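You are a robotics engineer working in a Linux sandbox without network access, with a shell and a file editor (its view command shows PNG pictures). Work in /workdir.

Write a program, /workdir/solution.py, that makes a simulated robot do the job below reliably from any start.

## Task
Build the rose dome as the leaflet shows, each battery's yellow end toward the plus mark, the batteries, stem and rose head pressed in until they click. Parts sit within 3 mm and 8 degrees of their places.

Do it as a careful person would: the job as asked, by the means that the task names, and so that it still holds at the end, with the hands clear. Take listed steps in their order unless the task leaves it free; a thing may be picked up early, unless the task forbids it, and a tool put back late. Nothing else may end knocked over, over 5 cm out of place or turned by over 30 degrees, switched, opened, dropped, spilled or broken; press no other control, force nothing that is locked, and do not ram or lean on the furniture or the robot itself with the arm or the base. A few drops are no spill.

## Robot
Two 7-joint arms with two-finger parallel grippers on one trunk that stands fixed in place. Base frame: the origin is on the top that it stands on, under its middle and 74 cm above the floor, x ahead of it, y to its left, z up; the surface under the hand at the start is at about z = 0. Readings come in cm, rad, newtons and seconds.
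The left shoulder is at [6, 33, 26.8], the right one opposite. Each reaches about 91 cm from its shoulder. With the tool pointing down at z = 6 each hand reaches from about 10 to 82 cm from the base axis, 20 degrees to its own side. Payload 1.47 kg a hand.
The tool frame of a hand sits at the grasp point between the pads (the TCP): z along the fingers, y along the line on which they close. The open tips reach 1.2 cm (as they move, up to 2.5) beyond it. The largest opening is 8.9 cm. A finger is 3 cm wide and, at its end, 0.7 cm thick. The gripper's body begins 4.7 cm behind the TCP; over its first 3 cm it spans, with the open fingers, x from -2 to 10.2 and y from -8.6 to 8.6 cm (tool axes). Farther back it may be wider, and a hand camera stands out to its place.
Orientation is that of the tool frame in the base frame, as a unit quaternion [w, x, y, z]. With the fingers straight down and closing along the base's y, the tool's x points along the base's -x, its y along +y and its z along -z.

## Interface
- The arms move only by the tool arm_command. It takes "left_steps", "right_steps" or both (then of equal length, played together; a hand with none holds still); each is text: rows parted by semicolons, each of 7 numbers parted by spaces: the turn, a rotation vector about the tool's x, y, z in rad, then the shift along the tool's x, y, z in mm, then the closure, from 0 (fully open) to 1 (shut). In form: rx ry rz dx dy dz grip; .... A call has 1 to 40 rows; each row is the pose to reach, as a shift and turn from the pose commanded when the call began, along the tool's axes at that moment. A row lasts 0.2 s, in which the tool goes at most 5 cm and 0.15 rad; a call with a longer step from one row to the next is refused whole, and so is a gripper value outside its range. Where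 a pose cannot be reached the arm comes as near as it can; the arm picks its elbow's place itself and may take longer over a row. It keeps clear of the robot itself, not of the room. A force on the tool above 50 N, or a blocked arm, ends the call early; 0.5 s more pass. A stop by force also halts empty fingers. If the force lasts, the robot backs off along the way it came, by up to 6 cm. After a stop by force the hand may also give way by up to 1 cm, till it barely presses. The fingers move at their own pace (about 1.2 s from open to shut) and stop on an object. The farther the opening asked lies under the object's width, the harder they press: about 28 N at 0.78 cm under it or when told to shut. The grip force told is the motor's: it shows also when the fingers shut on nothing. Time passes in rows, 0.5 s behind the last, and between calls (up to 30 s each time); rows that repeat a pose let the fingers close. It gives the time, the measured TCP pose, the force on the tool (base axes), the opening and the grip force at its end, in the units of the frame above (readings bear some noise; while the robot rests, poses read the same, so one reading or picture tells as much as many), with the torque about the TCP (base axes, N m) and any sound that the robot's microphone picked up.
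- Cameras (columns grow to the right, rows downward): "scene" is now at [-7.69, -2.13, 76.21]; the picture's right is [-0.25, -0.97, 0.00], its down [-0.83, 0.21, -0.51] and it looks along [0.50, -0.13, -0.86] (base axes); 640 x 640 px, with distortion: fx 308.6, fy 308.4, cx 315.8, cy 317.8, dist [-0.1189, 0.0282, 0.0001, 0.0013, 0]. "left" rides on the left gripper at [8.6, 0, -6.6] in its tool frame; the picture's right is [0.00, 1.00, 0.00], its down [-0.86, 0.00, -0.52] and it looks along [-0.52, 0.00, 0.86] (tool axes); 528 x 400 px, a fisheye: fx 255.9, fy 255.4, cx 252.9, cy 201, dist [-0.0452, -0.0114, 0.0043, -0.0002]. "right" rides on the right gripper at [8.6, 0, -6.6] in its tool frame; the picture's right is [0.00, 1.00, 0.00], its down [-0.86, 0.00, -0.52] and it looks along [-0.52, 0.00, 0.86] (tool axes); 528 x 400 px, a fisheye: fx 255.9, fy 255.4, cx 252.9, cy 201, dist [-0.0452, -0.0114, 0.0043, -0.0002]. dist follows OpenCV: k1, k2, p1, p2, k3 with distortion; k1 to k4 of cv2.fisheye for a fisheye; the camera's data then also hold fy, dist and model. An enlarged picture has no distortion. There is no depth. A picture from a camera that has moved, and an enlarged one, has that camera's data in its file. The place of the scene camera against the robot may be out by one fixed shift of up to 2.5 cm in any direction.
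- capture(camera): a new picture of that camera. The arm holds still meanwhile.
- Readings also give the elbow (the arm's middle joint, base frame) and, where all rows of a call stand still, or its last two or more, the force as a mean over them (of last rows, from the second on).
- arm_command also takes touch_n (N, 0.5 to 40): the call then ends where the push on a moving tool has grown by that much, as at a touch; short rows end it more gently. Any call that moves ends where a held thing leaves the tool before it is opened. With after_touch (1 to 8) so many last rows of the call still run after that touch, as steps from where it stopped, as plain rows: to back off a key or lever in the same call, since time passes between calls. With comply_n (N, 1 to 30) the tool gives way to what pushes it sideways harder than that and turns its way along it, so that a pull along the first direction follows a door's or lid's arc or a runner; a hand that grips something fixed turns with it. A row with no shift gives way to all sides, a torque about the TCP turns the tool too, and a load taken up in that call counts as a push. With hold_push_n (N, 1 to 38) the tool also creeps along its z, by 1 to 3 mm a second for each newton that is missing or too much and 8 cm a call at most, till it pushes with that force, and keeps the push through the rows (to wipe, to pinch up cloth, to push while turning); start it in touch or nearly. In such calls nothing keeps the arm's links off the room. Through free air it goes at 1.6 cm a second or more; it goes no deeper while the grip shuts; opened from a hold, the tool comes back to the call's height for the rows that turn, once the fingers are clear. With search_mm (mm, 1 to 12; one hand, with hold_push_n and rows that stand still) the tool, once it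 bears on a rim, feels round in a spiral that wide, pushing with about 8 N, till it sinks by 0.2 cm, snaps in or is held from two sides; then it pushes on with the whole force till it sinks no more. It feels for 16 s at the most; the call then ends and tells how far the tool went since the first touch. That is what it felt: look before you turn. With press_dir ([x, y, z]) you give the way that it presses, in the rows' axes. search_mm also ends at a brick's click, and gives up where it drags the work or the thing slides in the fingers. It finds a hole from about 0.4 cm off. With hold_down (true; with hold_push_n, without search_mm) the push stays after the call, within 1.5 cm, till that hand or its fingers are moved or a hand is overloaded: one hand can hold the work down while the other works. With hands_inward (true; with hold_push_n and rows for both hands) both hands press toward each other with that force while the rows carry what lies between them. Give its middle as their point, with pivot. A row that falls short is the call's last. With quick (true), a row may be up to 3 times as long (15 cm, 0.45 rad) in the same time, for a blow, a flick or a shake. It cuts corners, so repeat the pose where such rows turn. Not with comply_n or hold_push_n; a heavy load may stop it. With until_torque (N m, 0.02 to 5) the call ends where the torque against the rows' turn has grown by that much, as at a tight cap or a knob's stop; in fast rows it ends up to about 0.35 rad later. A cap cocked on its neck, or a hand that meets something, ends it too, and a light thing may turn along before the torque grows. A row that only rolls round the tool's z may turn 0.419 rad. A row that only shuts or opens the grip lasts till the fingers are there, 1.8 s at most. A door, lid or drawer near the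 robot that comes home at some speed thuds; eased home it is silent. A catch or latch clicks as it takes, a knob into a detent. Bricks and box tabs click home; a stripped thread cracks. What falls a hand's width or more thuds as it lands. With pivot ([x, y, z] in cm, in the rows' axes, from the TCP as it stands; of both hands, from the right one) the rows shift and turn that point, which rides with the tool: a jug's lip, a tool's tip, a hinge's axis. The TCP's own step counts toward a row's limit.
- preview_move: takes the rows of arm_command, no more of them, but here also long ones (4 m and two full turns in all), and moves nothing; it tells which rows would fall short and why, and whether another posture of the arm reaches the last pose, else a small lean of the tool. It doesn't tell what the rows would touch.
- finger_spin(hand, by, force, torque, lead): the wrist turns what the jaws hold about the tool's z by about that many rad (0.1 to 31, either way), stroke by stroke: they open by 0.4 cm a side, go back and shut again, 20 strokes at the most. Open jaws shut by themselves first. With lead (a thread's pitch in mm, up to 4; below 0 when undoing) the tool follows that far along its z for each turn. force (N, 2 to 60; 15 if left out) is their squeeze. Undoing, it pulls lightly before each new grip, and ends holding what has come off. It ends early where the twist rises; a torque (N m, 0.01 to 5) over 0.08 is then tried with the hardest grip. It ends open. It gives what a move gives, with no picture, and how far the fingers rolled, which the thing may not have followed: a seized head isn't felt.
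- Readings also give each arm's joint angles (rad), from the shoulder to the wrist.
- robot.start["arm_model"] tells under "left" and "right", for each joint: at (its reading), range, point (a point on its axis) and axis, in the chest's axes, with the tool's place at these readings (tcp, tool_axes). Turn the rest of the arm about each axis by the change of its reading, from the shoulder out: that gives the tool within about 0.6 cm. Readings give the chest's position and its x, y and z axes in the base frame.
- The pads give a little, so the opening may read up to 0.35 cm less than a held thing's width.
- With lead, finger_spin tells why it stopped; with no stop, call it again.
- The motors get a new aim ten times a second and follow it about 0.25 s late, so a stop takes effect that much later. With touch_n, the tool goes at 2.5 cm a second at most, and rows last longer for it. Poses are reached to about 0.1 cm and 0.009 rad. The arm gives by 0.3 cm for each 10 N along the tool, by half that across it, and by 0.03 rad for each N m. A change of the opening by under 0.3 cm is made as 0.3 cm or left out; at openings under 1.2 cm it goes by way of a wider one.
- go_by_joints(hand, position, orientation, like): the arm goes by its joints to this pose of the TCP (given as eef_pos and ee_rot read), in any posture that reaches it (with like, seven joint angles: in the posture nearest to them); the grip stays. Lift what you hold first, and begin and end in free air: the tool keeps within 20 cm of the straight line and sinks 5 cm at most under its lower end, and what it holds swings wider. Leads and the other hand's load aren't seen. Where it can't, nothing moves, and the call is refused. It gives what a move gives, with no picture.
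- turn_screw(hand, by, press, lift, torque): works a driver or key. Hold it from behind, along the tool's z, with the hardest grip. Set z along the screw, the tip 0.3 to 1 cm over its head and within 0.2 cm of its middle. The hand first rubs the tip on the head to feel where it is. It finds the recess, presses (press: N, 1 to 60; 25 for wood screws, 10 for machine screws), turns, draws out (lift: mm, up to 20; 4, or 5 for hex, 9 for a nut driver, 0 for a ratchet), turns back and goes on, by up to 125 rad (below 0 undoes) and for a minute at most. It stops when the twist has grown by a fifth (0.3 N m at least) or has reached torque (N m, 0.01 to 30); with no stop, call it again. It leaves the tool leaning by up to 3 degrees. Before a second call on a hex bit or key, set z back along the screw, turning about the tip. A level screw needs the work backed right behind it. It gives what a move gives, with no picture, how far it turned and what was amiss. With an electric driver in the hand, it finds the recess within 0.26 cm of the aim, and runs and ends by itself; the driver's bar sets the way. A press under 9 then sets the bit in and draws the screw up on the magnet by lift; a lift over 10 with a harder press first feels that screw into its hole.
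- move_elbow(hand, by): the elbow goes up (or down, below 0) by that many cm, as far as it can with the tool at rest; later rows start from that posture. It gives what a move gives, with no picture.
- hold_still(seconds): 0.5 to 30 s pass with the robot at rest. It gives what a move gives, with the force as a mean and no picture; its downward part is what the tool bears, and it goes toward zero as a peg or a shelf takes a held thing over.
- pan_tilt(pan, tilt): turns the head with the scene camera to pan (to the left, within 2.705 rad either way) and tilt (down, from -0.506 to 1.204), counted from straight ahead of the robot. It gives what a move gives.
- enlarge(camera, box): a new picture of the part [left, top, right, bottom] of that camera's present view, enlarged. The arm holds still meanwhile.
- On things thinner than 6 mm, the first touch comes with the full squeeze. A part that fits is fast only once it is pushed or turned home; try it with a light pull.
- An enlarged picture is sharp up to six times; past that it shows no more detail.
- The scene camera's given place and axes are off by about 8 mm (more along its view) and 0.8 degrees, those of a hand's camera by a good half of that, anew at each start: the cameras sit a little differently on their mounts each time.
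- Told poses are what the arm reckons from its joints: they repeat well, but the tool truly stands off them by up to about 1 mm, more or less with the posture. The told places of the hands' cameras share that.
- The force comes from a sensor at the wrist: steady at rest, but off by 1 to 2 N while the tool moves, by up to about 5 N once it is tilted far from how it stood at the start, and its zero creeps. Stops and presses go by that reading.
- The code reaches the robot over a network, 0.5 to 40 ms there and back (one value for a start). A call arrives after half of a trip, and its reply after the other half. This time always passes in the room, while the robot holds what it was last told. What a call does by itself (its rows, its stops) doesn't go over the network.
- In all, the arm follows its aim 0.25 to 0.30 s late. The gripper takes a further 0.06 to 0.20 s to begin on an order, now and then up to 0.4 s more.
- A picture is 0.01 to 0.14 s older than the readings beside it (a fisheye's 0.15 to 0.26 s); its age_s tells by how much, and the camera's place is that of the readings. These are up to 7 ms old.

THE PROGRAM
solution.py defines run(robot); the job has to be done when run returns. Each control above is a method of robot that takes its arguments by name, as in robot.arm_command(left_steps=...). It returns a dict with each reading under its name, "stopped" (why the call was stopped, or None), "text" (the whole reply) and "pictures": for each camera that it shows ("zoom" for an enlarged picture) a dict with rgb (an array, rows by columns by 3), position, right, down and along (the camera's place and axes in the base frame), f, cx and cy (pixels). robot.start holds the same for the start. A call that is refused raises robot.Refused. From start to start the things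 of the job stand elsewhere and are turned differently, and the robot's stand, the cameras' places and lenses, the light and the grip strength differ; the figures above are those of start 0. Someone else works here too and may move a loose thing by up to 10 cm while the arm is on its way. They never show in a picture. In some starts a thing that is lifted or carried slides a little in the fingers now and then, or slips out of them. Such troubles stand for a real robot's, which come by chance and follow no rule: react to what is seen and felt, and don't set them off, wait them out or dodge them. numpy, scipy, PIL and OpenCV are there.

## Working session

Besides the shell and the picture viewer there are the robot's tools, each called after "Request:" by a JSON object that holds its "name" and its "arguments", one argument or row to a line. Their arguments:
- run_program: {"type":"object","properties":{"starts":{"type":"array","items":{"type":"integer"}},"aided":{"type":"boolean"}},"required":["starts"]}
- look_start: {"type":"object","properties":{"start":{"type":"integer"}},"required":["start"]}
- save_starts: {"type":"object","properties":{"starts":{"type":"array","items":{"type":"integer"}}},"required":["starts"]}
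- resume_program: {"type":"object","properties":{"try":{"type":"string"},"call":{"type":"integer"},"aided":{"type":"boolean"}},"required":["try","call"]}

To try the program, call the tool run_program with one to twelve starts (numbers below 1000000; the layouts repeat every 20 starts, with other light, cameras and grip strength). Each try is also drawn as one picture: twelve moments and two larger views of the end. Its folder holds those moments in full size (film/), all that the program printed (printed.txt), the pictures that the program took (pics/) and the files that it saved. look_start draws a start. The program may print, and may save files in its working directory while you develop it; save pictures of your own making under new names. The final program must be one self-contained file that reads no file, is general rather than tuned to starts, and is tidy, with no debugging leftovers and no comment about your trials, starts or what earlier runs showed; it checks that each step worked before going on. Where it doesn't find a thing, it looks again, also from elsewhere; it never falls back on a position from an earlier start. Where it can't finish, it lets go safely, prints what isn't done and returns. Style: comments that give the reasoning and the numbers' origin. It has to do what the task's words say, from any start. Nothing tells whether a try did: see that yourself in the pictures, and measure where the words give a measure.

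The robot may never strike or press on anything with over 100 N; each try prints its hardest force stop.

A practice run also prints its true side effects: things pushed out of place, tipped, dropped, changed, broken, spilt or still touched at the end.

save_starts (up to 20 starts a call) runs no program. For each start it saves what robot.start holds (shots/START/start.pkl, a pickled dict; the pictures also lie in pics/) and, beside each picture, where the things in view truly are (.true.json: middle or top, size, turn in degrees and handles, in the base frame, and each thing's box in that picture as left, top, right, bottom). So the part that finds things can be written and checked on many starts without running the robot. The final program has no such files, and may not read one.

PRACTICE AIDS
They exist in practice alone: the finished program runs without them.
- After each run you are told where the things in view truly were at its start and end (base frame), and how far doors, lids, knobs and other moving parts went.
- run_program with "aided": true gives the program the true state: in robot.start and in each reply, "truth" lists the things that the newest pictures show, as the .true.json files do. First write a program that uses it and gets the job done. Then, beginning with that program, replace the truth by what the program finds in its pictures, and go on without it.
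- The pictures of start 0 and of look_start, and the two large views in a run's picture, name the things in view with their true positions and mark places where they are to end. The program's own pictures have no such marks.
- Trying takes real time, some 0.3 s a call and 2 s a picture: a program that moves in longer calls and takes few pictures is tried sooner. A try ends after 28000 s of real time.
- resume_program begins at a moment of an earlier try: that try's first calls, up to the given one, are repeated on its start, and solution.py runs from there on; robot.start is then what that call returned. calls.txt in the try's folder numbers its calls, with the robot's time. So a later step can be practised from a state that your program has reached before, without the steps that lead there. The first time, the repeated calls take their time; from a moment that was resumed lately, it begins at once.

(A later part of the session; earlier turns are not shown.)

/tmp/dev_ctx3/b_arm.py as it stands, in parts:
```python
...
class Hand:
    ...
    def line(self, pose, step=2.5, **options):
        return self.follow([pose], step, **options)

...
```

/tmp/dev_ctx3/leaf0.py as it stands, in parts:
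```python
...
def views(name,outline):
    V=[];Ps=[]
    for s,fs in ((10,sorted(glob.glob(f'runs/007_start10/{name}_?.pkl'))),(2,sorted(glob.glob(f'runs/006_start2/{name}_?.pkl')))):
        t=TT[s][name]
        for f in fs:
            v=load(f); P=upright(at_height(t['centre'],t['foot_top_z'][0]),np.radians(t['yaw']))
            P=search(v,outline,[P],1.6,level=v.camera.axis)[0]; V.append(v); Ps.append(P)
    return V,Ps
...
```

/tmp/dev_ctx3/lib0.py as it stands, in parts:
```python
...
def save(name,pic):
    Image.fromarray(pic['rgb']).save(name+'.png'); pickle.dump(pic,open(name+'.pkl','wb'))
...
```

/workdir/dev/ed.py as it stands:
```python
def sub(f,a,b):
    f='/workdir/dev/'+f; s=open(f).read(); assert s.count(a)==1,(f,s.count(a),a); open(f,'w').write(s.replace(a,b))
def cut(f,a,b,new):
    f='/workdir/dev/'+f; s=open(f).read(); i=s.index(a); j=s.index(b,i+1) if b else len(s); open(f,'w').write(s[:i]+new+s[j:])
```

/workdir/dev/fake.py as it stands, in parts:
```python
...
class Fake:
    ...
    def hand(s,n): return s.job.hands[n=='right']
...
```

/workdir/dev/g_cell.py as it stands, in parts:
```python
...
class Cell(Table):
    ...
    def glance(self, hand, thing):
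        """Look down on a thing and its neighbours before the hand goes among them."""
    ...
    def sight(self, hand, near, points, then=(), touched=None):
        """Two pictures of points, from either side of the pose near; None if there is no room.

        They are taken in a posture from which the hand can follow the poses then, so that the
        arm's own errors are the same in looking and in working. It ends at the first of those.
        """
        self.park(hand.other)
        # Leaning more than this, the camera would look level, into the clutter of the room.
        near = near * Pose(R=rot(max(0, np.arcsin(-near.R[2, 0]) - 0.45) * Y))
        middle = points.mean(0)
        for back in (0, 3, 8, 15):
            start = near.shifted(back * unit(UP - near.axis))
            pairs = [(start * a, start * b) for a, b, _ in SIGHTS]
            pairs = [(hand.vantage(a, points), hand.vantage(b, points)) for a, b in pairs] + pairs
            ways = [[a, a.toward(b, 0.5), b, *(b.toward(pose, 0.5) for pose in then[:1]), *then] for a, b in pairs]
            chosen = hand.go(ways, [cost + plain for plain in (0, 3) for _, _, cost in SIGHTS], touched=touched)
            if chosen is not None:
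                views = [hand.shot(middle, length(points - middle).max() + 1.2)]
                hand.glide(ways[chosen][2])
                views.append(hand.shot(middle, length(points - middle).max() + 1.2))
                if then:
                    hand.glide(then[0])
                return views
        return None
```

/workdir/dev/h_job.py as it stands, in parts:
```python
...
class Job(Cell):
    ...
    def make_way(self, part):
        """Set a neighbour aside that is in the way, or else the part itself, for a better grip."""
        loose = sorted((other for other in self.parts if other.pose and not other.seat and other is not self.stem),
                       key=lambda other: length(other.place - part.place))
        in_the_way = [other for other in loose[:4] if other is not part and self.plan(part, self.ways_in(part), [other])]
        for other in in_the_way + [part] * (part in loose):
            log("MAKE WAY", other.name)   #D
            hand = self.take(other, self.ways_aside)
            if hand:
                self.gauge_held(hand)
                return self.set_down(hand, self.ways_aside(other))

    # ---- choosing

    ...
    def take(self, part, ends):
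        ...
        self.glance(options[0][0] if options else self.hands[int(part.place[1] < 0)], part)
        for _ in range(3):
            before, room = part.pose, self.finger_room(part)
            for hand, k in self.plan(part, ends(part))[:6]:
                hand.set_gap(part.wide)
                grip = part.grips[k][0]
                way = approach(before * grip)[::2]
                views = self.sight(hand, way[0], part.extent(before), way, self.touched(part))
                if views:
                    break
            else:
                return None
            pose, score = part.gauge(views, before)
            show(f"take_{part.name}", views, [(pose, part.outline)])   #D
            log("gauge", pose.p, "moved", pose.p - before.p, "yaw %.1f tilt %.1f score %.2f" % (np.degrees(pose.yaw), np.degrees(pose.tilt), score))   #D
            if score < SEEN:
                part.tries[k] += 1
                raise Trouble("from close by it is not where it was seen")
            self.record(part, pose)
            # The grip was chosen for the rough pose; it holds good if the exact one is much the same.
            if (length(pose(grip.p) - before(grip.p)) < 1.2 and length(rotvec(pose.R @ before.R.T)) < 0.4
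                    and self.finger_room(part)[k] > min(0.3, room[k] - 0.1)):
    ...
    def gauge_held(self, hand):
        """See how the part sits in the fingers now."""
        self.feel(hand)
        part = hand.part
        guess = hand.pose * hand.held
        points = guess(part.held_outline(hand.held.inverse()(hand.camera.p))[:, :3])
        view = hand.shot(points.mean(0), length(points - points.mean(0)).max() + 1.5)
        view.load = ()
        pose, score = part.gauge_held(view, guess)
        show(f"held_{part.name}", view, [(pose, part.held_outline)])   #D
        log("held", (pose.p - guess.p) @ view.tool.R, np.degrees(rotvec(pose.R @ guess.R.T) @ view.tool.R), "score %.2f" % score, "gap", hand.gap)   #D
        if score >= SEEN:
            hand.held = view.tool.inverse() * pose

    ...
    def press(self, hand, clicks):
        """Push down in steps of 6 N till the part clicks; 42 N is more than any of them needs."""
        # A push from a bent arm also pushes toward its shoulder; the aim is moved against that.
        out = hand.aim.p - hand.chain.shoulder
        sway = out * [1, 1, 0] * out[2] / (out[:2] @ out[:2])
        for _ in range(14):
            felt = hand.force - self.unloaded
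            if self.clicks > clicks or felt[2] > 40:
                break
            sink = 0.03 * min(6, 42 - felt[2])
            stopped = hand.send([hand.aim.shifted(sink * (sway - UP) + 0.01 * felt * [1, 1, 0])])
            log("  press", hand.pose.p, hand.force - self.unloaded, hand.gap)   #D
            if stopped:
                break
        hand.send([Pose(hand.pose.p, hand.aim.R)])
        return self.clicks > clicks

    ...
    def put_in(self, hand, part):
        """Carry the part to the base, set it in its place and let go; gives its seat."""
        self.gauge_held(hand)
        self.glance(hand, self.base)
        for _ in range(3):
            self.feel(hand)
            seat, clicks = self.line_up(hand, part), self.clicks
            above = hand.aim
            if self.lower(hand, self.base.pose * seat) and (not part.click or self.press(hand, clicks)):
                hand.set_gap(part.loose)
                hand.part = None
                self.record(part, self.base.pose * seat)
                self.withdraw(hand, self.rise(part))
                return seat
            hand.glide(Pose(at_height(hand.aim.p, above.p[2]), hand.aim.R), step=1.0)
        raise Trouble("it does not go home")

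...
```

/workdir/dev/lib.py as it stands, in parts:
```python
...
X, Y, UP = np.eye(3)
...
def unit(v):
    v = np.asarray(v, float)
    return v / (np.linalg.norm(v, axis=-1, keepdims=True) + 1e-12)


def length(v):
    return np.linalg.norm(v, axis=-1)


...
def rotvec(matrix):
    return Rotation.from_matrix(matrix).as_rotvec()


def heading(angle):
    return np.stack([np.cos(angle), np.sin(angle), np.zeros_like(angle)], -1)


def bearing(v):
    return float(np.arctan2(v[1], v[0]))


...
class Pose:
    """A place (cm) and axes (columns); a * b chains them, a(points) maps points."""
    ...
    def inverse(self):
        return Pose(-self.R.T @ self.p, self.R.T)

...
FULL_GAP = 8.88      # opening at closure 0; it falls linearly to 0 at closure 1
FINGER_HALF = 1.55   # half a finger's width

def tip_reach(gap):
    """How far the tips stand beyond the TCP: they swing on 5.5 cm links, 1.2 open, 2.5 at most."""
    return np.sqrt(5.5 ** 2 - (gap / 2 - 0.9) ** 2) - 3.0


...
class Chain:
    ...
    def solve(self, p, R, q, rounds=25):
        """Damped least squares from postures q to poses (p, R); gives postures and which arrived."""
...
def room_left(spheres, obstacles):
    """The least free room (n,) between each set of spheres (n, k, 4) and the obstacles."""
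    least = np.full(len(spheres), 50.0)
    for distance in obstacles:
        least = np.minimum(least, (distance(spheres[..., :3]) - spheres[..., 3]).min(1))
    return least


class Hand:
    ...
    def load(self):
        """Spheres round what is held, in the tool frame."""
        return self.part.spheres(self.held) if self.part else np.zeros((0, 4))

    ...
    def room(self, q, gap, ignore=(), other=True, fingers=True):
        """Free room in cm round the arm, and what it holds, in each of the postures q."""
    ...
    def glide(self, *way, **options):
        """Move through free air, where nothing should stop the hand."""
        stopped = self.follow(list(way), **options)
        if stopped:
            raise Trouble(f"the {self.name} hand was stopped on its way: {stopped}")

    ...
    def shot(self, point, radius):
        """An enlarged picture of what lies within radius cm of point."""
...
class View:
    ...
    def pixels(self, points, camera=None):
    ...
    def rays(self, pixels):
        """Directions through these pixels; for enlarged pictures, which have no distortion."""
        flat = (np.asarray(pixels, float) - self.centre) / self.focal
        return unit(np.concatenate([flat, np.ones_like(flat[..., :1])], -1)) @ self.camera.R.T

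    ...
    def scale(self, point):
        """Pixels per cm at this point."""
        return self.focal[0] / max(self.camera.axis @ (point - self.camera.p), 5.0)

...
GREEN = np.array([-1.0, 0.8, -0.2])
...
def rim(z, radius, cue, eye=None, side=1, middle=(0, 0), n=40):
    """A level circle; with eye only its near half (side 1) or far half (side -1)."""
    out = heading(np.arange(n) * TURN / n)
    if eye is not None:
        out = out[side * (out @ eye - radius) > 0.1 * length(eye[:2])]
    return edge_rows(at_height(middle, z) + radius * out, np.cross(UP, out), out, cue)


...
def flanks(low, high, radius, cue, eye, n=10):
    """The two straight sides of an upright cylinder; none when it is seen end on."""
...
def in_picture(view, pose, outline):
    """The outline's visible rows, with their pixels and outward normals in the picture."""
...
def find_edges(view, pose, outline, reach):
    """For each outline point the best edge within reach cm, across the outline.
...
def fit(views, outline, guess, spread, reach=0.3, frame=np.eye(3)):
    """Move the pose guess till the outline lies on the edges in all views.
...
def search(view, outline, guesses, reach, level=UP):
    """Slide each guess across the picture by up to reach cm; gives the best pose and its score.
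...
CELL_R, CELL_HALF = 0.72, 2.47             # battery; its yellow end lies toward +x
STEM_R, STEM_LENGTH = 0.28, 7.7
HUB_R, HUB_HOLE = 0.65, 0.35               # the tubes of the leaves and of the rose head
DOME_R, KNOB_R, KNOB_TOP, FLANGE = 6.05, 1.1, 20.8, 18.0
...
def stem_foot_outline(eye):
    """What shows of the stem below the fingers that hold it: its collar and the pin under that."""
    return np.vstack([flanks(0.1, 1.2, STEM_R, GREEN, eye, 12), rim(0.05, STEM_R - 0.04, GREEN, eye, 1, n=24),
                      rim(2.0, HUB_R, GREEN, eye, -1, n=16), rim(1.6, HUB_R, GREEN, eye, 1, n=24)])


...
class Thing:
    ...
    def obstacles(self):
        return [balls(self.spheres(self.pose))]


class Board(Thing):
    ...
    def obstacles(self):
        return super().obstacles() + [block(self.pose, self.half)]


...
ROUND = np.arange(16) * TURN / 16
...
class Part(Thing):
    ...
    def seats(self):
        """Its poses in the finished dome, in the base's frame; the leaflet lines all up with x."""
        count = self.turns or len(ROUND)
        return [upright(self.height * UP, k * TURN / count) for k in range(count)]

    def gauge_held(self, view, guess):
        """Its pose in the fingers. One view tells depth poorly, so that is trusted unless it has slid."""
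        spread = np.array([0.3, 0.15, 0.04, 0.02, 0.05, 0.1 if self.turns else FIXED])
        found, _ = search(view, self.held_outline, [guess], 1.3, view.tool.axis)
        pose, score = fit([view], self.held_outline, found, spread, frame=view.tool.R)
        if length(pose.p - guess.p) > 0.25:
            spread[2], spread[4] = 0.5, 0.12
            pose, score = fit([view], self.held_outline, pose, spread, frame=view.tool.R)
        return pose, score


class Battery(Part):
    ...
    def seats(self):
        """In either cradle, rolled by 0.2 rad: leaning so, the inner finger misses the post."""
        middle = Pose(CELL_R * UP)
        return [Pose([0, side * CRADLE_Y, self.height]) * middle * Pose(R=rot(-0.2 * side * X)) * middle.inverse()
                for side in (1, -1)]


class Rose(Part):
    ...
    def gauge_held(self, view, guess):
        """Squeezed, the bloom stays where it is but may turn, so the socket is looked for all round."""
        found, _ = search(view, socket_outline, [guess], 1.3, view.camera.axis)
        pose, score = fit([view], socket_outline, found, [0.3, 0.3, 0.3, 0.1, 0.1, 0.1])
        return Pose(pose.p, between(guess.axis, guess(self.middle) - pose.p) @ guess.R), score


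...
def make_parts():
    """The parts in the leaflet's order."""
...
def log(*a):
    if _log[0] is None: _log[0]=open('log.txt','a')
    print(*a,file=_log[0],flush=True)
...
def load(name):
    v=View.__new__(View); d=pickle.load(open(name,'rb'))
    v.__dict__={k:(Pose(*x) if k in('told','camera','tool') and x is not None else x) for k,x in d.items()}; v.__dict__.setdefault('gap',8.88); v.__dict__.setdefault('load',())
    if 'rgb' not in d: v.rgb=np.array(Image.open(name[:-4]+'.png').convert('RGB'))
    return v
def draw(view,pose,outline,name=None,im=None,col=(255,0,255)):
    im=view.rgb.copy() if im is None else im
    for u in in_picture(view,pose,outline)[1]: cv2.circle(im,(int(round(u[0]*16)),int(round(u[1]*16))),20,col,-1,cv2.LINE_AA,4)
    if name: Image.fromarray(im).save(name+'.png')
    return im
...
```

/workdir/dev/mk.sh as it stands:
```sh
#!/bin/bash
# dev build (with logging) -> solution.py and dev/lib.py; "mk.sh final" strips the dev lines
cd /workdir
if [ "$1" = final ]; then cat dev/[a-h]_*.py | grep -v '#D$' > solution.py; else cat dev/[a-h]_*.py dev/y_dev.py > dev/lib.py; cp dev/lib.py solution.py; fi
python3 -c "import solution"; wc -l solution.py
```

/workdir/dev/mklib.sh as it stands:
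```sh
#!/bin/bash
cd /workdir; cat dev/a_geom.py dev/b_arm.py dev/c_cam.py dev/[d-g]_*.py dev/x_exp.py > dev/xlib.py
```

```bash
cd /workdir && export OMP_NUM_THREADS=1 && cat > /tmp/t4.py <<'E'
import sys; sys.path.insert(0,'/workdir/dev')
from lib import *
import glob
np.set_printoptions(precision=3)
d='/workdir/runs/030_start3/'
C=None
for f in sorted(glob.glob(d+'v*.pkl'))[30:]:
    v=load(f); c=v.tool.inverse()*v.told
    C=C or c
    print('%-28s'%f.split('/')[-1], v.tool.p, 'yaw %4.0f'%np.degrees(bearing(v.tool.R[:,0])), c.p, np.degrees(rotvec(c.R@C.R.T)), 'world', v.tool.R@(c.p-[8.606,0.003,-6.528]))
E
python3 /tmp/t4.py
```

```text
v023_inspect_cover0.pkl      [44.79  6.1  13.92] yaw  -49 [ 8.604  0.004 -6.519] [0. 0. 0.] world [-0.002  0.001 -0.009]
v023_inspect_cover1.pkl      [37.98  0.16 13.96] yaw  -49 [ 8.591  0.019 -6.539] [ 0.003 -0.021  0.002] world [-0.022  0.001  0.011]
v024_glance_ring0.pkl        [58.37 31.88 33.25] yaw    0 [ 8.56  -0.035 -6.517] [0.043 0.005 0.147] world [-0.041  0.038 -0.024]
v025_take_ring0.pkl          [58.04 34.52  9.78] yaw   68 [ 8.665 -0.061 -6.504] [0.04  0.1   0.138] world [-0.037  0.079 -0.024]
v025_take_ring1.pkl          [64.52 31.83  9.74] yaw   68 [ 8.67  -0.075 -6.524] [0.043 0.093 0.15 ] world [-0.047  0.089 -0.004]
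v026_held_ring0.pkl          [58.07 31.79 33.14] yaw   -0 [ 8.572 -0.016 -6.555] [0.077 0.004 0.017] world [-0.041  0.019  0.016]
v027_glance_base0.pkl        [38.16  6.07 33.21] yaw  -45 [ 8.545  0.034 -6.528] [ 0.029 -0.03   0.06 ] world [-0.063  0.019 -0.018]
v028_base0.pkl               [37.13  3.74 10.96] yaw  -71 [ 8.601  0.01  -6.53 ] [-0.122  0.013  0.043] world [-0.008  0.002  0.002]
v028_base1.pkl               [45.66  6.67 10.96] yaw  -71 [ 8.608  0.023 -6.52 ] [-0.107  0.024  0.025] world [-0.018 -0.008 -0.008]
v029_held_ring0.pkl          [42.66  1.41 10.93] yaw  -71 [ 8.617  0.026 -6.54 ] [-0.095  0.019  0.031] world [-0.018 -0.018  0.012]
v030_inspect_ring0.pkl       [37.84  1.92 11.  ] yaw  -71 [ 8.626  0.049 -6.522] [-0.081  0.005  0.056] world [-0.037 -0.034 -0.006]
v030_inspect_ring1.pkl       [46.36  4.88 11.  ] yaw  -71 [ 8.61   0.064 -6.552] [-0.071  0.018  0.06 ] world [-0.057 -0.024  0.024]
v031_glance_stem0.pkl        [41.99 41.76 33.2 ] yaw   23 [ 8.607 -0.066 -6.534] [ 0.145 -0.038  0.115] world [-0.027  0.063  0.006]
v032_take_stem0.pkl          [44.26 47.02 12.97] yaw   45 [ 8.645 -0.042 -6.513] [0.153 0.043 0.119] world [-0.004  0.06  -0.015]
v032_take_stem1.pkl          [50.66 40.65 13.02] yaw   45 [ 8.631 -0.057 -6.493] [0.148 0.029 0.107] world [-0.024  0.06  -0.035]
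v033_held_stem0.pkl          [41.77 41.6  33.2 ] yaw   23 [ 8.577 -0.066 -6.564] [ 0.107 -0.007  0.086] world [-0.062  0.049  0.026]
v034_glance_base0.pkl        [38.13  6.2  33.17] yaw  -45 [ 8.548  0.04  -6.565] [-0.043 -0.037  0.147] world [-0.073  0.021  0.018]
v035_base0.pkl               [45.56  5.11 12.94] yaw  -49 [ 8.615  0.004 -6.526] [ 0.007 -0.054  0.069] world [ 0.005 -0.007 -0.002]
v035_base1.pkl               [38.86 -0.84 12.98] yaw  -49 [ 8.592 -0.016 -6.496] [ 0.013 -0.082  0.037] world [ 0.005  0.023 -0.032]
v036_held_stem0.pkl          [42.18  2.04 12.96] yaw  -49 [ 8.573  0.021 -6.545] [-0.007 -0.069  0.036] world [-0.035  0.013  0.018]
v037_base0.pkl               [45.05  5.61 12.87] yaw  -49 [ 8.592  0.019 -6.549] [-0.097 -0.044  0.047] world [-0.021 -0.     0.021]
v037_base1.pkl               [38.31 -0.27 12.86] yaw  -49 [ 8.599  0.003 -6.545] [-0.041  0.044  0.142] world [-0.005  0.005  0.017]
v038_held_stem0.pkl          [43.06  1.22 12.83] yaw  -49 [ 8.585  0.019 -6.574] [-0.033  0.069  0.121] world [-0.025  0.005  0.047]
v039_base0.pkl               [45.06  5.64 12.83] yaw  -49 [ 8.609  0.011 -6.526] [-0.029 -0.089  0.048] world [-0.004 -0.008 -0.002]
v039_base1.pkl               [38.36 -0.3  12.8 ] yaw  -49 [ 8.595  0.012 -6.506] [-0.026 -0.089  0.045] world [-0.014  0.002 -0.022]
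v040_held_stem0.pkl          [42.98  1.17 12.87] yaw  -49 [ 8.618  0.032 -6.496] [-0.039 -0.098  0.056] world [-0.014 -0.028 -0.032]
v041_glance_stem0.pkl        [41.82 41.61 33.19] yaw   23 [ 8.609 -0.042 -6.535] [-0.027  0.023  0.127] world [-0.017  0.042  0.007]
v042_take_stem0.pkl          [48.8  39.58 12.97] yaw   22 [ 8.616 -0.053 -6.536] [0.042 0.094 0.158] world [-0.012  0.055  0.009]
v042_take_stem1.pkl          [45.34 47.94 12.99] yaw   22 [ 8.596 -0.029 -6.516] [0.05  0.078 0.148] world [-0.022  0.025 -0.011]
v043_take_stem0.pkl          [49.57 40.7  12.92] yaw   22 [ 8.579 -0.041 -6.527] [0.109 0.042 0.044] world [-0.042  0.03  -0.001]
v043_take_stem1.pkl          [46.26 48.87 12.89] yaw   22 [ 8.609 -0.061 -6.547] [0.112 0.066 0.041] world [-0.022  0.06   0.019]
v044_held_stem0.pkl          [42.71 42.61 33.14] yaw   22 [ 8.58  -0.053 -6.529] [0.045 0.085 0.056] world [-0.045  0.042 -0.007]
v045_glance_base0.pkl        [38.18  6.16 33.14] yaw  -45 [ 8.546 -0.01  -6.527] [-0.018  0.013  0.009] world [-0.031  0.05  -0.018]
v046_base0.pkl               [45.5   5.07 13.02] yaw  -49 [ 8.61   0.033 -6.517] [-0.1   -0.053  0.127] world [-0.02  -0.023 -0.011]
v046_base1.pkl               [37.48  0.64 12.94] yaw  -49 [ 8.579  0.    -6.512] [-0.034 -0.003 -0.003] world [-0.016  0.022 -0.016]
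v047_held_stem0.pkl          [42.17  2.12 12.94] yaw  -49 [ 8.577 -0.014 -6.502] [-0.029  0.004 -0.011] world [-0.006  0.032 -0.026]
v048_base0.pkl               [46.36  4.15 12.96] yaw  -49 [ 8.571  0.014 -6.509] [-0.001 -0.013  0.103] world [-0.031  0.019 -0.019]
v048_base1.pkl               [39.55 -1.69 12.9 ] yaw  -49 [ 8.575  0.056 -6.529] [-0.027 -0.027  0.102] world [-0.061 -0.011  0.001]
v049_held_stem0.pkl          [42.93  1.26 12.93] yaw  -49 [ 8.579  0.02  -6.539] [-0.008 -0.023  0.088] world [-0.031  0.009  0.011]
v050_base0.pkl               [46.32  4.23 12.86] yaw  -49 [ 8.596  0.015 -6.511] [-0.05  -0.052  0.072] world [-0.015 -0.    -0.018]
v050_base1.pkl               [39.54 -1.72 12.79] yaw  -49 [ 8.587 -0.02  -6.531] [-0.04  -0.043  0.055] world [0.005 0.03  0.002]
v051_held_stem0.pkl          [42.92  1.3  12.89] yaw  -49 [ 8.618  0.02  -6.54 ] [-0.044 -0.054  0.074] world [-0.005 -0.02   0.012]
v052_glance_stem0.pkl        [42.61 42.64 33.19] yaw   23 [ 8.589 -0.056 -6.537] [0.02 0.1  0.16] world [-0.04   0.047  0.004]
v053_take_stem0.pkl          [47.17 39.66 13.  ] yaw    0 [ 8.606 -0.049 -6.485] [ 0.009 -0.073  0.03 ] world [ 0.     0.052 -0.042]
v053_take_stem1.pkl          [47.17 48.64 13.  ] yaw    0 [ 8.643 -0.016 -6.523] [ 0.067 -0.038  0.101] world [ 0.037  0.019 -0.005]
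v054_glance_stem0.pkl        [42.03 41.83 33.18] yaw   22 [ 8.592 -0.068 -6.529] [0.082 0.022 0.034] world [-0.04   0.061 -0.003]
v055_take_stem0.pkl          [45.36 40.37 12.93] yaw  -22 [ 8.562 -0.003 -6.544] [-0.001  0.015  0.097] world [-0.038  0.022  0.016]
v055_take_stem1.pkl          [48.83 48.58 12.95] yaw  -22 [ 8.577 -0.02  -6.514] [0.034 0.023 0.076] world [-0.018  0.032 -0.014]
v056_glance_stem0.pkl        [41.82 41.78 33.22] yaw   22 [ 8.598 -0.058 -6.515] [0.043 0.004 0.107] world [-0.027  0.055 -0.014]
v057_take_stem0.pkl          [43.3  45.31 12.99] yaw   67 [ 8.653 -0.046 -6.544] [0.083 0.216 0.066] world [-0.027  0.062  0.016]
v057_take_stem1.pkl          [51.55 41.83 12.96] yaw   67 [ 8.656 -0.037 -6.514] [0.106 0.212 0.088] world [-0.017  0.062 -0.014]
```

```bash
cd /workdir && export OMP_NUM_THREADS=1 && cat > /tmp/t5.py <<'E'
import sys; sys.path.insert(0,'/workdir/dev')
from lib import *
import glob
np.set_printoptions(precision=3)
d='/workdir/runs/030_start3/'
v=load(d+'v033_held_stem0.pkl'); print(v.size, v.focal)
k=v.size[0]/528; back=v.tool.inverse(); eye=back(v.camera.p); tip=tip_reach(v.gap)
for px in ((180,278),(375,278),(232,291),(322,291),(254,291),(301,291),(102,408),(453,408),(278,189),(249,230),(307,230),(220,278),(334,278)):
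    r=v.rays(np.array(px)*k)@v.tool.R
    print(px, 'at tip z', eye+r*(tip-eye[2])/r[2], 'at x=1.5', eye+r*(1.5-eye[0])/r[0], 'at z=4.52', eye+r*(4.52-eye[2])/r[2])
E
python3 /tmp/t5.py
```

```text
[528 528] [1127.1 1127.1]
(180, 278) at tip z [ 1.217 -1.037  2.466] at x=1.5 [ 1.5   -0.998  2.125] at z=4.52 [-0.488 -1.274  4.52 ]
(375, 278) at tip z [1.218 0.911 2.466] at x=1.5 [1.5   0.875 2.126] at z=4.52 [-0.487  1.132  4.52 ]
(232, 291) at tip z [ 1.049 -0.521  2.466] at x=1.5 [ 1.5   -0.491  1.934] at z=4.52 [-0.696 -0.637  4.52 ]
(322, 291) at tip z [1.049 0.385 2.466] at x=1.5 [1.5   0.36  1.935] at z=4.52 [-0.695  0.482  4.52 ]
(254, 291) at tip z [ 1.049 -0.3    2.466] at x=1.5 [ 1.5   -0.283  1.935] at z=4.52 [-0.696 -0.364  4.52 ]
(301, 291) at tip z [1.049 0.173 2.466] at x=1.5 [1.5   0.161 1.935] at z=4.52 [-0.695  0.221  4.52 ]
(102, 408) at tip z [-0.592 -1.964  2.466] at x=1.5 [ 1.5   -1.518  0.447] at z=4.52 [-2.722 -2.419  4.52 ]
(453, 408) at tip z [-0.591  1.835  2.466] at x=1.5 [1.5   1.406 0.448] at z=4.52 [-2.72   2.272  4.52 ]
(278, 189) at tip z [ 2.304 -0.057  2.466] at x=1.5 [ 1.5   -0.061  3.604] at z=4.52 [ 0.853 -0.064  4.52 ]
(249, 230) at tip z [ 1.817 -0.339  2.466] at x=1.5 [ 1.5   -0.354  2.882] at z=4.52 [ 0.252 -0.412  4.52 ]
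(307, 230) at tip z [1.817 0.224 2.466] at x=1.5 [1.5   0.236 2.882] at z=4.52 [0.253 0.283 4.52 ]
(220, 278) at tip z [ 1.217 -0.638  2.466] at x=1.5 [ 1.5   -0.614  2.125] at z=4.52 [-0.488 -0.781  4.52 ]
(334, 278) at tip z [1.218 0.502 2.466] at x=1.5 [1.5   0.481 2.126] at z=4.52 [-0.487  0.626  4.52 ]
```

```bash
cd /workdir && export OMP_NUM_THREADS=1 && cat > /tmp/t6.py <<'E'
import sys; sys.path.insert(0,'/workdir/dev')
from lib import *
import glob
d='/workdir/runs/030_start3/'
ims=[]
for n in ('v025_take_ring0','v026_held_ring0','v018_take_cover0','v005_held_battery0'):
    v=load(d+n+'.pkl'); tip=tip_reach(v.gap); im=v.rgb.copy(); im=(255*(im/255.)**0.6).astype(np.uint8)
    for hw,col in ((1.2,(255,0,255)),(1.5,(0,255,255))):
        for s in (1,-1):
            for pts in ([(hw,s*v.gap/2,tip),(hw,s*(v.gap/2+.7),tip)],[(hw,s*(v.gap/2+.7),tip),(hw,s*(v.gap/2+.7),tip-2)],[(hw,s*v.gap/2,tip),(-hw,s*v.gap/2,tip)]):
                a,b=v.pixels(v.tool(np.array(pts)))
                cv2.line(im,tuple(int(x) for x in a),tuple(int(x) for x in b),col,1)
    ims.append(cv2.resize(im,(528,528))); print(v.gap)
Image.fromarray(np.vstack([np.hstack(ims[:2]),np.hstack(ims[2:])])).save('/tmp/a.png')
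E
python3 /tmp/t6.py
```

```text
5.75
4.24
3.81
1.43
```

View /tmp/a.png

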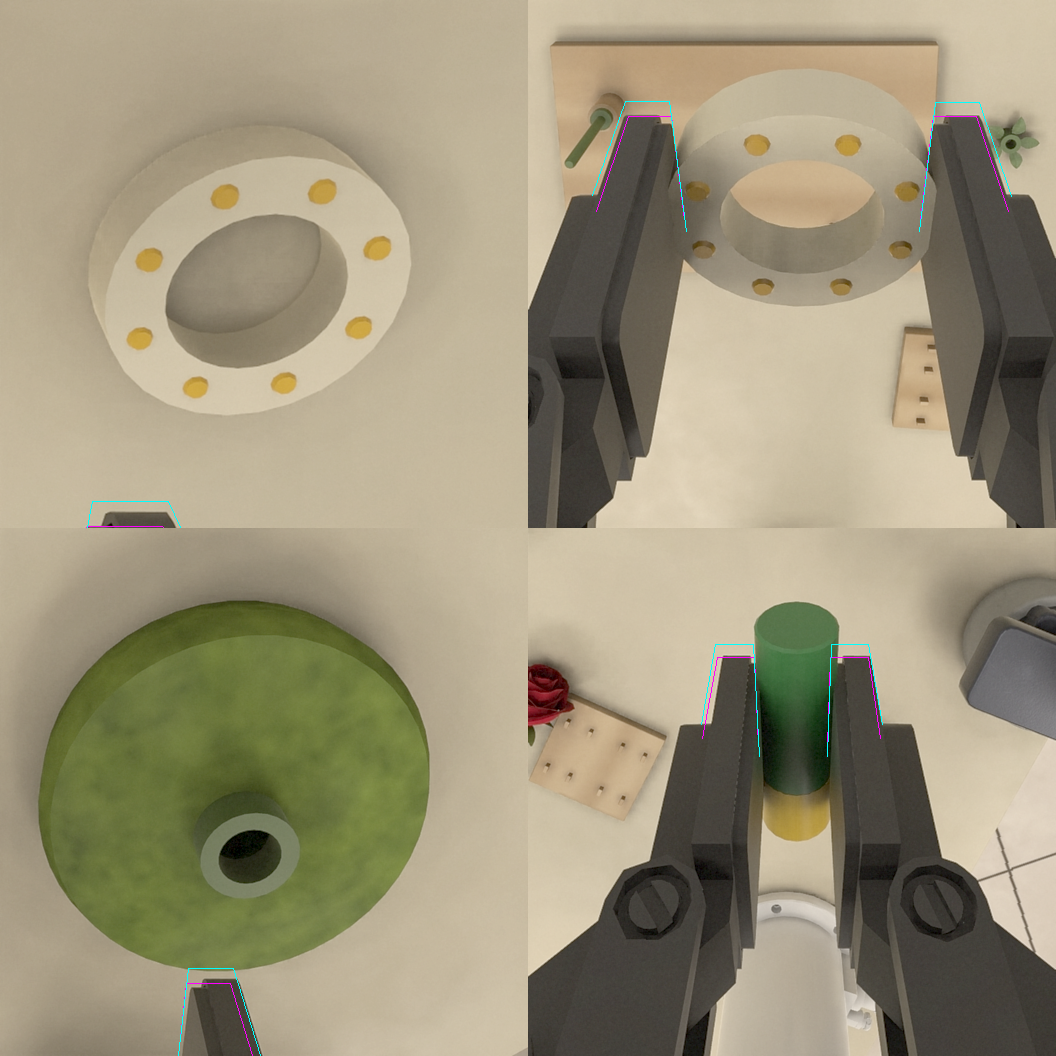

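```bash
cd /workdir && export OMP_NUM_THREADS=1 && cat > /tmp/t7.py <<'E'
import sys; sys.path.insert(0,'/workdir/dev')
from lib import *
import glob
np.set_printoptions(precision=3)
d='/workdir/runs/030_start3/'
for n in ('032','042'):
    p=Pose(*pickle.load(open(glob.glob(d+'m'+n+'*')[0],'rb'))[0])
    for k in (0,1):
        v=load(d+f'v{n}_take_stem{k}.pkl')
        for name,o in (('shaft',lambda eye: flanks(2.6,7.4,.28,GREEN,eye,20)),('collar',lambda eye:np.vstack([rim(2.0, HUB_R, GREEN, eye, -1, n=16)])),('collar low',lambda eye:rim(1.6, HUB_R, GREEN, eye, 1, n=16))):
            pts,pix,nor,w=find_edges(v,p,o,0.12)
            m=((pix-v.pixels(p(pts)))*nor).sum(1)/np.array([v.scale(q) for q in p(pts)])
            print(n,k,name,len(m),np.average(m,weights=w+1e-9).round(3),np.std(m).round(3))
E
python3 /tmp/t7.py
```

```text
032 0 shaft 40 0.007 0.003
032 0 collar 8 -0.017 0.017
032 0 collar low 7 -0.004 0.007
032 1 shaft 40 0.007 0.005
032 1 collar 8 -0.016 0.029
032 1 collar low 7 -0.0 0.008
042 0 shaft 40 0.008 0.01
042 0 collar 8 0.003 0.019
042 0 collar low 7 -0.027 0.013
042 1 shaft 40 0.004 0.013
042 1 collar 8 0.022 0.022
042 1 collar low 7 -0.052 0.01
```

```bash
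cd /workdir && export OMP_NUM_THREADS=1 && cat dev/ed.py && python3 - <<'E'
import sys; sys.path.insert(0,'dev')
from ed import *
sub('b_arm.py',"FINGER_HALF = 1.55   # half a finger's width","FINGER_HALF = 1.25   # half a fingertip's width; 2 cm higher up it is 1.5")
sub('d_parts.py',"STEM_R, STEM_LENGTH = 0.28, 7.7\n","STEM_R, PIN_R, STEM_LENGTH = 0.29, 0.33, 7.7\n")
sub('d_parts.py',"flanks(0.1, 1.2, STEM_R, GREEN, eye, 12), rim(0.05, STEM_R - 0.04, GREEN, eye, 1, n=24),\n                      rim(2.0, HUB_R, GREEN, eye, -1, n=16), rim(1.6, HUB_R, GREEN, eye, 1, n=24)])",
 "flanks(0.1, 1.0, PIN_R, GREEN, eye), rim(0.02, PIN_R, GREEN, eye, 1, n=24), collar[abs(collar[:, :3] @ unit(np.cross(eye, UP))) > PIN_R]])")
sub('d_parts.py','''its collar and the pin under that."""\n''','''its collar and the pin under that."""\n    collar = rim(1.6, HUB_R, GREEN, eye, 1, n=48)\n''')
cut('e_things.py','''        found, _ = search(view, self.held_outline, [guess], 1.3, view.tool.axis)
        pose, score = fit([view], self.held_outline, found''','''        if length(pose.p - guess.p) > 0.25:''','''        found, _ = search(view, self.held_outline, [guess], 1.3, view.tool.axis)
        fits = [fit([view], self.held_outline, start, spread, frame=view.tool.R) for start in (guess, found)]
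        # Mostly it has stayed where it was; a slide has to explain clearly more edges.
        stayed, slid = (score * len(in_picture(view, pose, self.held_outline)[0]) for pose, score in fits)
        pose, score = fits[int(slid > 1.15 * stayed)]
''')
E
sed -n '/def gauge_held/,/return pose, score/p' dev/e_things.py | head -20; dev/mk.sh
cat > dev/held_test.py <<'E'
import sys; sys.path.insert(0,'/workdir/dev')
from lib import *
import glob
parts={p.name.split()[-1]:p for p in make_parts()}
for d in sys.argv[1:]:
    held=None; last=None
    for f in sorted(glob.glob(d+'/v*0.pkl')):
        b=f.split('/')[-1]
        if '_take_' in b: held=None
        if '_held_' not in b: continue
        v=load(f); name=b[:-5].split('_')[-1]; part=parts[name]
        p=Pose(*pickle.load(open(glob.glob(d+'/m'+b[1:4]+'*')[0],'rb'))[0])
        guess=v.tool*held if held else p
        q,s=part.gauge_held(v,guess); held=v.tool.inverse()*q
        print(b,'%.2f'%s,'new',held.p,'old',(v.tool.inverse()*p).p)
E
python3 dev/held_test.py runs/029_start3 runs/030_start3
```

```text
def sub(f,a,b):
    f='/workdir/dev/'+f; s=open(f).read(); assert s.count(a)==1,(f,s.count(a),a); open(f,'w').write(s.replace(a,b))
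def cut(f,a,b,new):
    f='/workdir/dev/'+f; s=open(f).read(); i=s.index(a); j=s.index(b,i+1) if b else len(s); open(f,'w').write(s[:i]+new+s[j:])
    def gauge_held(self, view, guess):
        """Its pose in the fingers. One view tells depth poorly, so that is trusted unless it has slid."""
        spread = np.array([0.3, 0.15, 0.04, 0.02, 0.05, 0.1 if self.turns else FIXED])
        found, _ = search(view, self.held_outline, [guess], 1.3, view.tool.axis)
        fits = [fit([view], self.held_outline, start, spread, frame=view.tool.R) for start in (guess, found)]
        # Mostly it has stayed where it was; a slide has to explain clearly more edges.
        stayed, slid = (score * len(in_picture(view, pose, self.held_outline)[0]) for pose, score in fits)
        pose, score = fits[int(slid > 1.15 * stayed)]
        if length(pose.p - guess.p) > 0.25:
            spread[2], spread[4] = 0.5, 0.12
            pose, score = fit([view], self.held_outline, pose, spread, frame=view.tool.R)
        return pose, score
    def gauge_held(self, view, guess):
        """Squeezed, the bloom stays where it is but may turn, so the socket is looked for all round."""
        found, _ = search(view, socket_outline, [guess], 1.3, view.camera.axis)
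        pose, score = fit([view], socket_outline, found, [0.3, 0.3, 0.3, 0.1, 0.1, 0.1])
        return Pose(pose.p, between(guess.axis, guess(self.middle) - pose.p) @ guess.R), score


def leaf_part(name, outline, count, height, leaf, sure, pitch, plan):
1969 solution.py
v005_held_battery0.pkl 0.86 new [0.01 0.05 2.73] old [0.01 0.06 2.73]
v008_held_battery0.pkl 0.78 new [0.12 0.1  2.73] old [0.12 0.1  2.73]
v012_held_battery0.pkl 0.84 new [-0.2   0.08  2.72] old [-0.19  0.08  2.71]
v015_held_battery0.pkl 0.77 new [-0.04  0.13  2.72] old [-0.03  0.13  2.71]
v019_held_cover0.pkl 0.83 new [-0.11  0.12  5.46] old [-0.1   0.12  5.45]
v022_held_cover0.pkl 0.79 new [-0.1   0.09  5.46] old [-0.08  0.09  5.44]
v026_held_ring0.pkl 0.67 new [-0.11 -0.04  2.55] old [-0.11 -0.04  2.55]
v029_held_ring0.pkl 0.81 new [-0.07  0.08  2.55] old [-0.08  0.09  2.56]
v033_held_stem0.pkl 0.87 new [ 0.45 -0.05  4.61] old [ 0.56 -0.01  4.62]
v036_held_stem0.pkl 0.75 new [0.47 0.02 4.61] old [0.6  0.01 4.61]
v040_held_pair0.pkl 0.60 new [-0.    0.    2.85] old [-0.    0.01  2.85]
v043_held_pair0.pkl 0.59 new [-0.04 -0.01  2.85] old [-0.03 -0.    2.85]
v047_held_trio0.pkl 0.62 new [-0.09 -0.71  2.66] old [-0.09 -0.71  2.66]
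v050_held_trio0.pkl 0.67 new [-0.09 -0.56  2.67] old [-0.09 -0.55  2.66]
v054_held_star0.pkl 0.55 new [-0.16 -0.17  2.64] old [-0.15 -0.18  2.64]
v057_held_star0.pkl 0.54 new [-0.08 -0.06  2.65] old [-0.1  -0.07  2.67]
v005_held_battery0.pkl 0.76 new [-0.08  0.1   2.66] old [-0.08  0.1   2.66]
v008_held_battery0.pkl 0.67 new [0.07 0.1  2.67] old [0.09 0.11 2.65]
v012_held_battery0.pkl 0.83 new [-0.22  0.05  2.8 ] old [-0.22  0.05  2.79]
v015_held_battery0.pkl 0.79 new [-0.1   0.16  2.8 ] old [-0.1   0.16  2.8 ]
v019_held_cover0.pkl 0.68 new [0.1  0.03 5.43] old [0.11 0.04 5.42]
v022_held_cover0.pkl 0.78 new [ 0.07 -0.02  5.44] old [ 0.07 -0.02  5.44]
v026_held_ring0.pkl 0.65 new [-0.16 -0.01  2.53] old [-0.17 -0.01  2.54]
v029_held_ring0.pkl 0.82 new [-0.09  0.05  2.53] old [-0.09  0.05  2.53]
v033_held_stem0.pkl 0.87 new [ 0.53 -0.08  4.52] old [ 0.64 -0.04  4.52]
v036_held_stem0.pkl 0.71 new [0.51 0.03 4.52] old [-0.53  0.03  4.45]
v038_held_stem0.pkl 0.90 new [-0.74  0.06  4.53] old [-0.57  0.02  4.47]
v040_held_stem0.pkl 0.89 new [-0.7   0.08  4.53] old [-0.52  0.04  4.46]
v044_held_stem0.pkl 0.86 new [ 0.38 -0.05  4.53] old [ 0.5  -0.01  4.53]
v047_held_stem0.pkl 0.88 new [0.4  0.01 4.54] old [-0.61  0.01  4.51]
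v049_held_stem0.pkl 0.44 new [1.13 0.04 4.48] old [-0.69  0.02  4.51]
v051_held_stem0.pkl 0.52 new [ 1.1  -0.73  4.53] old [-0.66  0.03  4.5 ]
```

```bash
cd /workdir && export OMP_NUM_THREADS=1 && cat > /tmp/t8.py <<'E'
import sys; sys.path.insert(0,'/workdir/dev')
from lib import *
import glob
d='/workdir/runs/030_start3/'
ims=[]
for n,h in (('036',(.51,.03,4.52)),('038',(-.74,.06,4.53)),('049',(1.13,.04,4.48)),('051',(1.1,-.73,4.53))):
    v=load(d+f'v{n}_held_stem0.pkl'); p=Pose(*pickle.load(open(glob.glob(d+'m'+n+'*')[0],'rb'))[0])
    v.rgb=(255*(v.rgb/255.)**0.6).astype(np.uint8)
    ims.append(cv2.resize(draw(v,Pose(v.tool(h),p.R),stem_foot_outline),(528,528)))
Image.fromarray(np.vstack([np.hstack(ims[:2]),np.hstack(ims[2:])])).save('/tmp/a.png')
E
python3 /tmp/t8.py
```

```text
(no output)
```

View /tmp/a.png

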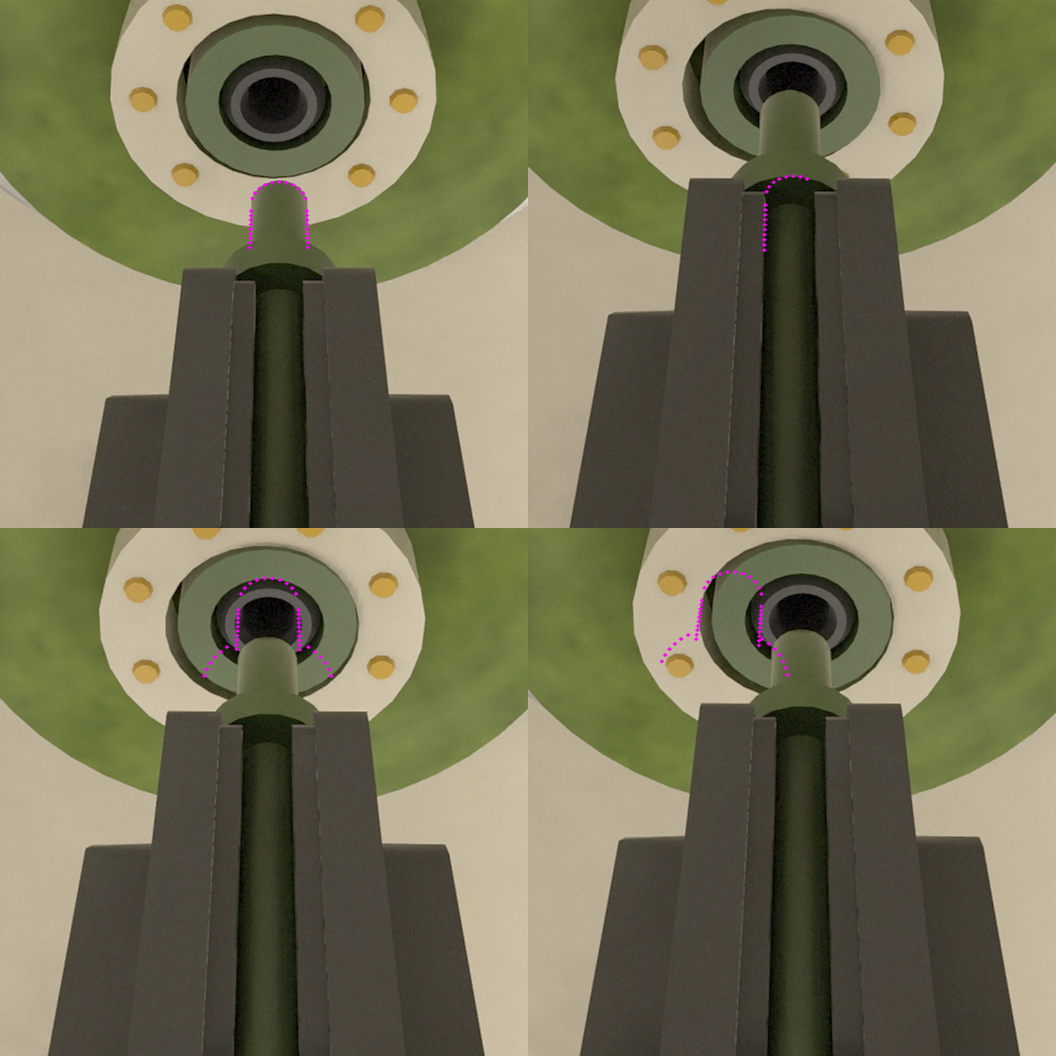

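```bash
cd /workdir && export OMP_NUM_THREADS=1 && python3 - <<'E'
import sys; sys.path.insert(0,'dev')
from ed import *
sub('g_cell.py','''                views.append(hand.shot(middle, length(points - middle).max() + 1.2))
                if then:
                    hand.glide(then[0])
                return views
        return None
''','''                return views + [hand.shot(middle, length(points - middle).max() + 1.2)]
        return None

    def backdrop(self, hand, point, radius):
        """A pose near by in which the camera sees this part of the hand's load against the bare table."""
        tool = hand.aim
        shifts = np.arange(0, 15.1, 2.5)[:, None] * heading(ROUND)[:, None]
        places = (tool.p + shifts).reshape(-1, 3)
        q, ok = hand.chain.solve(places, np.tile(tool.R, (len(places), 1, 1)), np.tile(hand.q, (len(places), 1)))
        ok &= (hand.room(q, hand.gap) > 1.5) & (np.abs(q - hand.q).max(1) < 0.8)
        eye = tool(hand.camera.p)
        farther = np.linspace(1.2, eye[2] / max(eye[2] - point[2], 2), 12)[:, None]
        cone = np.hstack([eye + farther * (point - eye), farther * radius])
        bare = room_left(cone + np.pad(places - tool.p, ((0, 0), (0, 1)))[:, None], self.obstacles()[2:])
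        merit = np.minimum(bare, 0).reshape(len(ROUND), -1) - 0.1 * length(shifts)
        # A place counts only if those on the way to it are free as well.
        merit[:, 1:][~np.minimum.accumulate(ok.reshape(merit.shape)[:, 1:], 1)] = -np.inf
        return Pose(places[merit.argmax()], tool.R)
''')
sub('g_cell.py',"It ends at the first of those.","It ends a free step from the first of those.")
sub('g_cell.py','''        They are taken in a posture from which the hand can follow the poses then, so that the
        arm's own errors are the same in looking and in working. It ends a free step from the first of those.''','''        They are taken in a posture from which the hand can go on through the poses then, so
        that the arm's own errors are the same in looking and in working.''')
sub('h_job.py','''                if views:
                    break
            else:
                return None
''','''                if views:
                    hand.glide(way[0])
                    break
            else:
                return None
''')
cut('h_job.py','''        guess = hand.pose * hand.held
        points = guess(''','''        view.load = ()''','''        points = hand.held(part.held_outline(hand.held.inverse()(hand.camera.p))[:, :3])
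        middle, radius = points.mean(0), length(points - points.mean(0)).max()
        # Green parts are easily taken for the green build behind them.
        here = hand.aim
        hand.glide(here if part.heavy else self.backdrop(hand, here(middle), radius + 0.3))
        view = hand.shot(hand.pose(middle), radius + 1.5)
        log("backdrop", hand.aim.p - here.p)   #D
        hand.glide(here)
        guess = view.tool * hand.held
''')
sub('h_job.py','''                self.gauge_held(hand)
                return seats[i]
''','''                self.gauge_held(hand)
                hand.glide(ways[i][0])
                return seats[i]
''')
sub('h_job.py','''        self.gauge_held(hand)
        self.glance(hand, self.base)''','''        self.glance(hand, self.base)''')
sub('h_job.py','in steps of 6 N till','in steps of up to 8 N till')
sub('h_job.py','''        for _ in range(14):''','''        for _ in range(26):''')
sub('h_job.py','''0.03 * min(6, 42 - felt[2])''','''0.03 * min(8, 44 - felt[2])''')
sub('h_job.py','''; 42 N is more''','''; 40 N is more''')
E
sed -n '/def gauge_held/,/def landmarks/p' dev/h_job.py; dev/mk.sh; python3 dev/fake.py 3; tail -5 /tmp/fake3.txt
```

```text
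    def gauge_held(self, hand):
        """See how the part sits in the fingers now."""
        self.feel(hand)
        part = hand.part
        points = hand.held(part.held_outline(hand.held.inverse()(hand.camera.p))[:, :3])
        middle, radius = points.mean(0), length(points - points.mean(0)).max()
        # Green parts are easily taken for the green build behind them.
        here = hand.aim
        hand.glide(here if part.heavy else self.backdrop(hand, here(middle), radius + 0.3))
        view = hand.shot(hand.pose(middle), radius + 1.5)
        log("backdrop", hand.aim.p - here.p)   #D
        hand.glide(here)
        guess = view.tool * hand.held
        view.load = ()
        pose, score = part.gauge_held(view, guess)
        show(f"held_{part.name}", view, [(pose, part.held_outline)])   #D
        log("held", (pose.p - guess.p) @ view.tool.R, np.degrees(rotvec(pose.R @ guess.R.T) @ view.tool.R), "score %.2f" % score, "gap", hand.gap)   #D
        if score >= SEEN:
            hand.held = view.tool.inverse() * pose

    # ---- building in

    def landmarks(self):
1989 solution.py
3 20s 107 157 l l l l l r l l l r l
gauge [ 30.3 -19.8   0. ] moved [0. 0. 0.] yaw 59.0 tilt 0.0 score 1.00
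closed 2.8 0.0 off [0. 0. 0.] F [0. 0. 0.]
glance base left [42.8  1.6  0. ] missing []
lowered [ 0.   0.  -0.5] F [0. 0. 0.] M [0.0, 0.0, 0.0] 2.8
inspect [0. 0. 0.] turn 0.0 score 1.00
```

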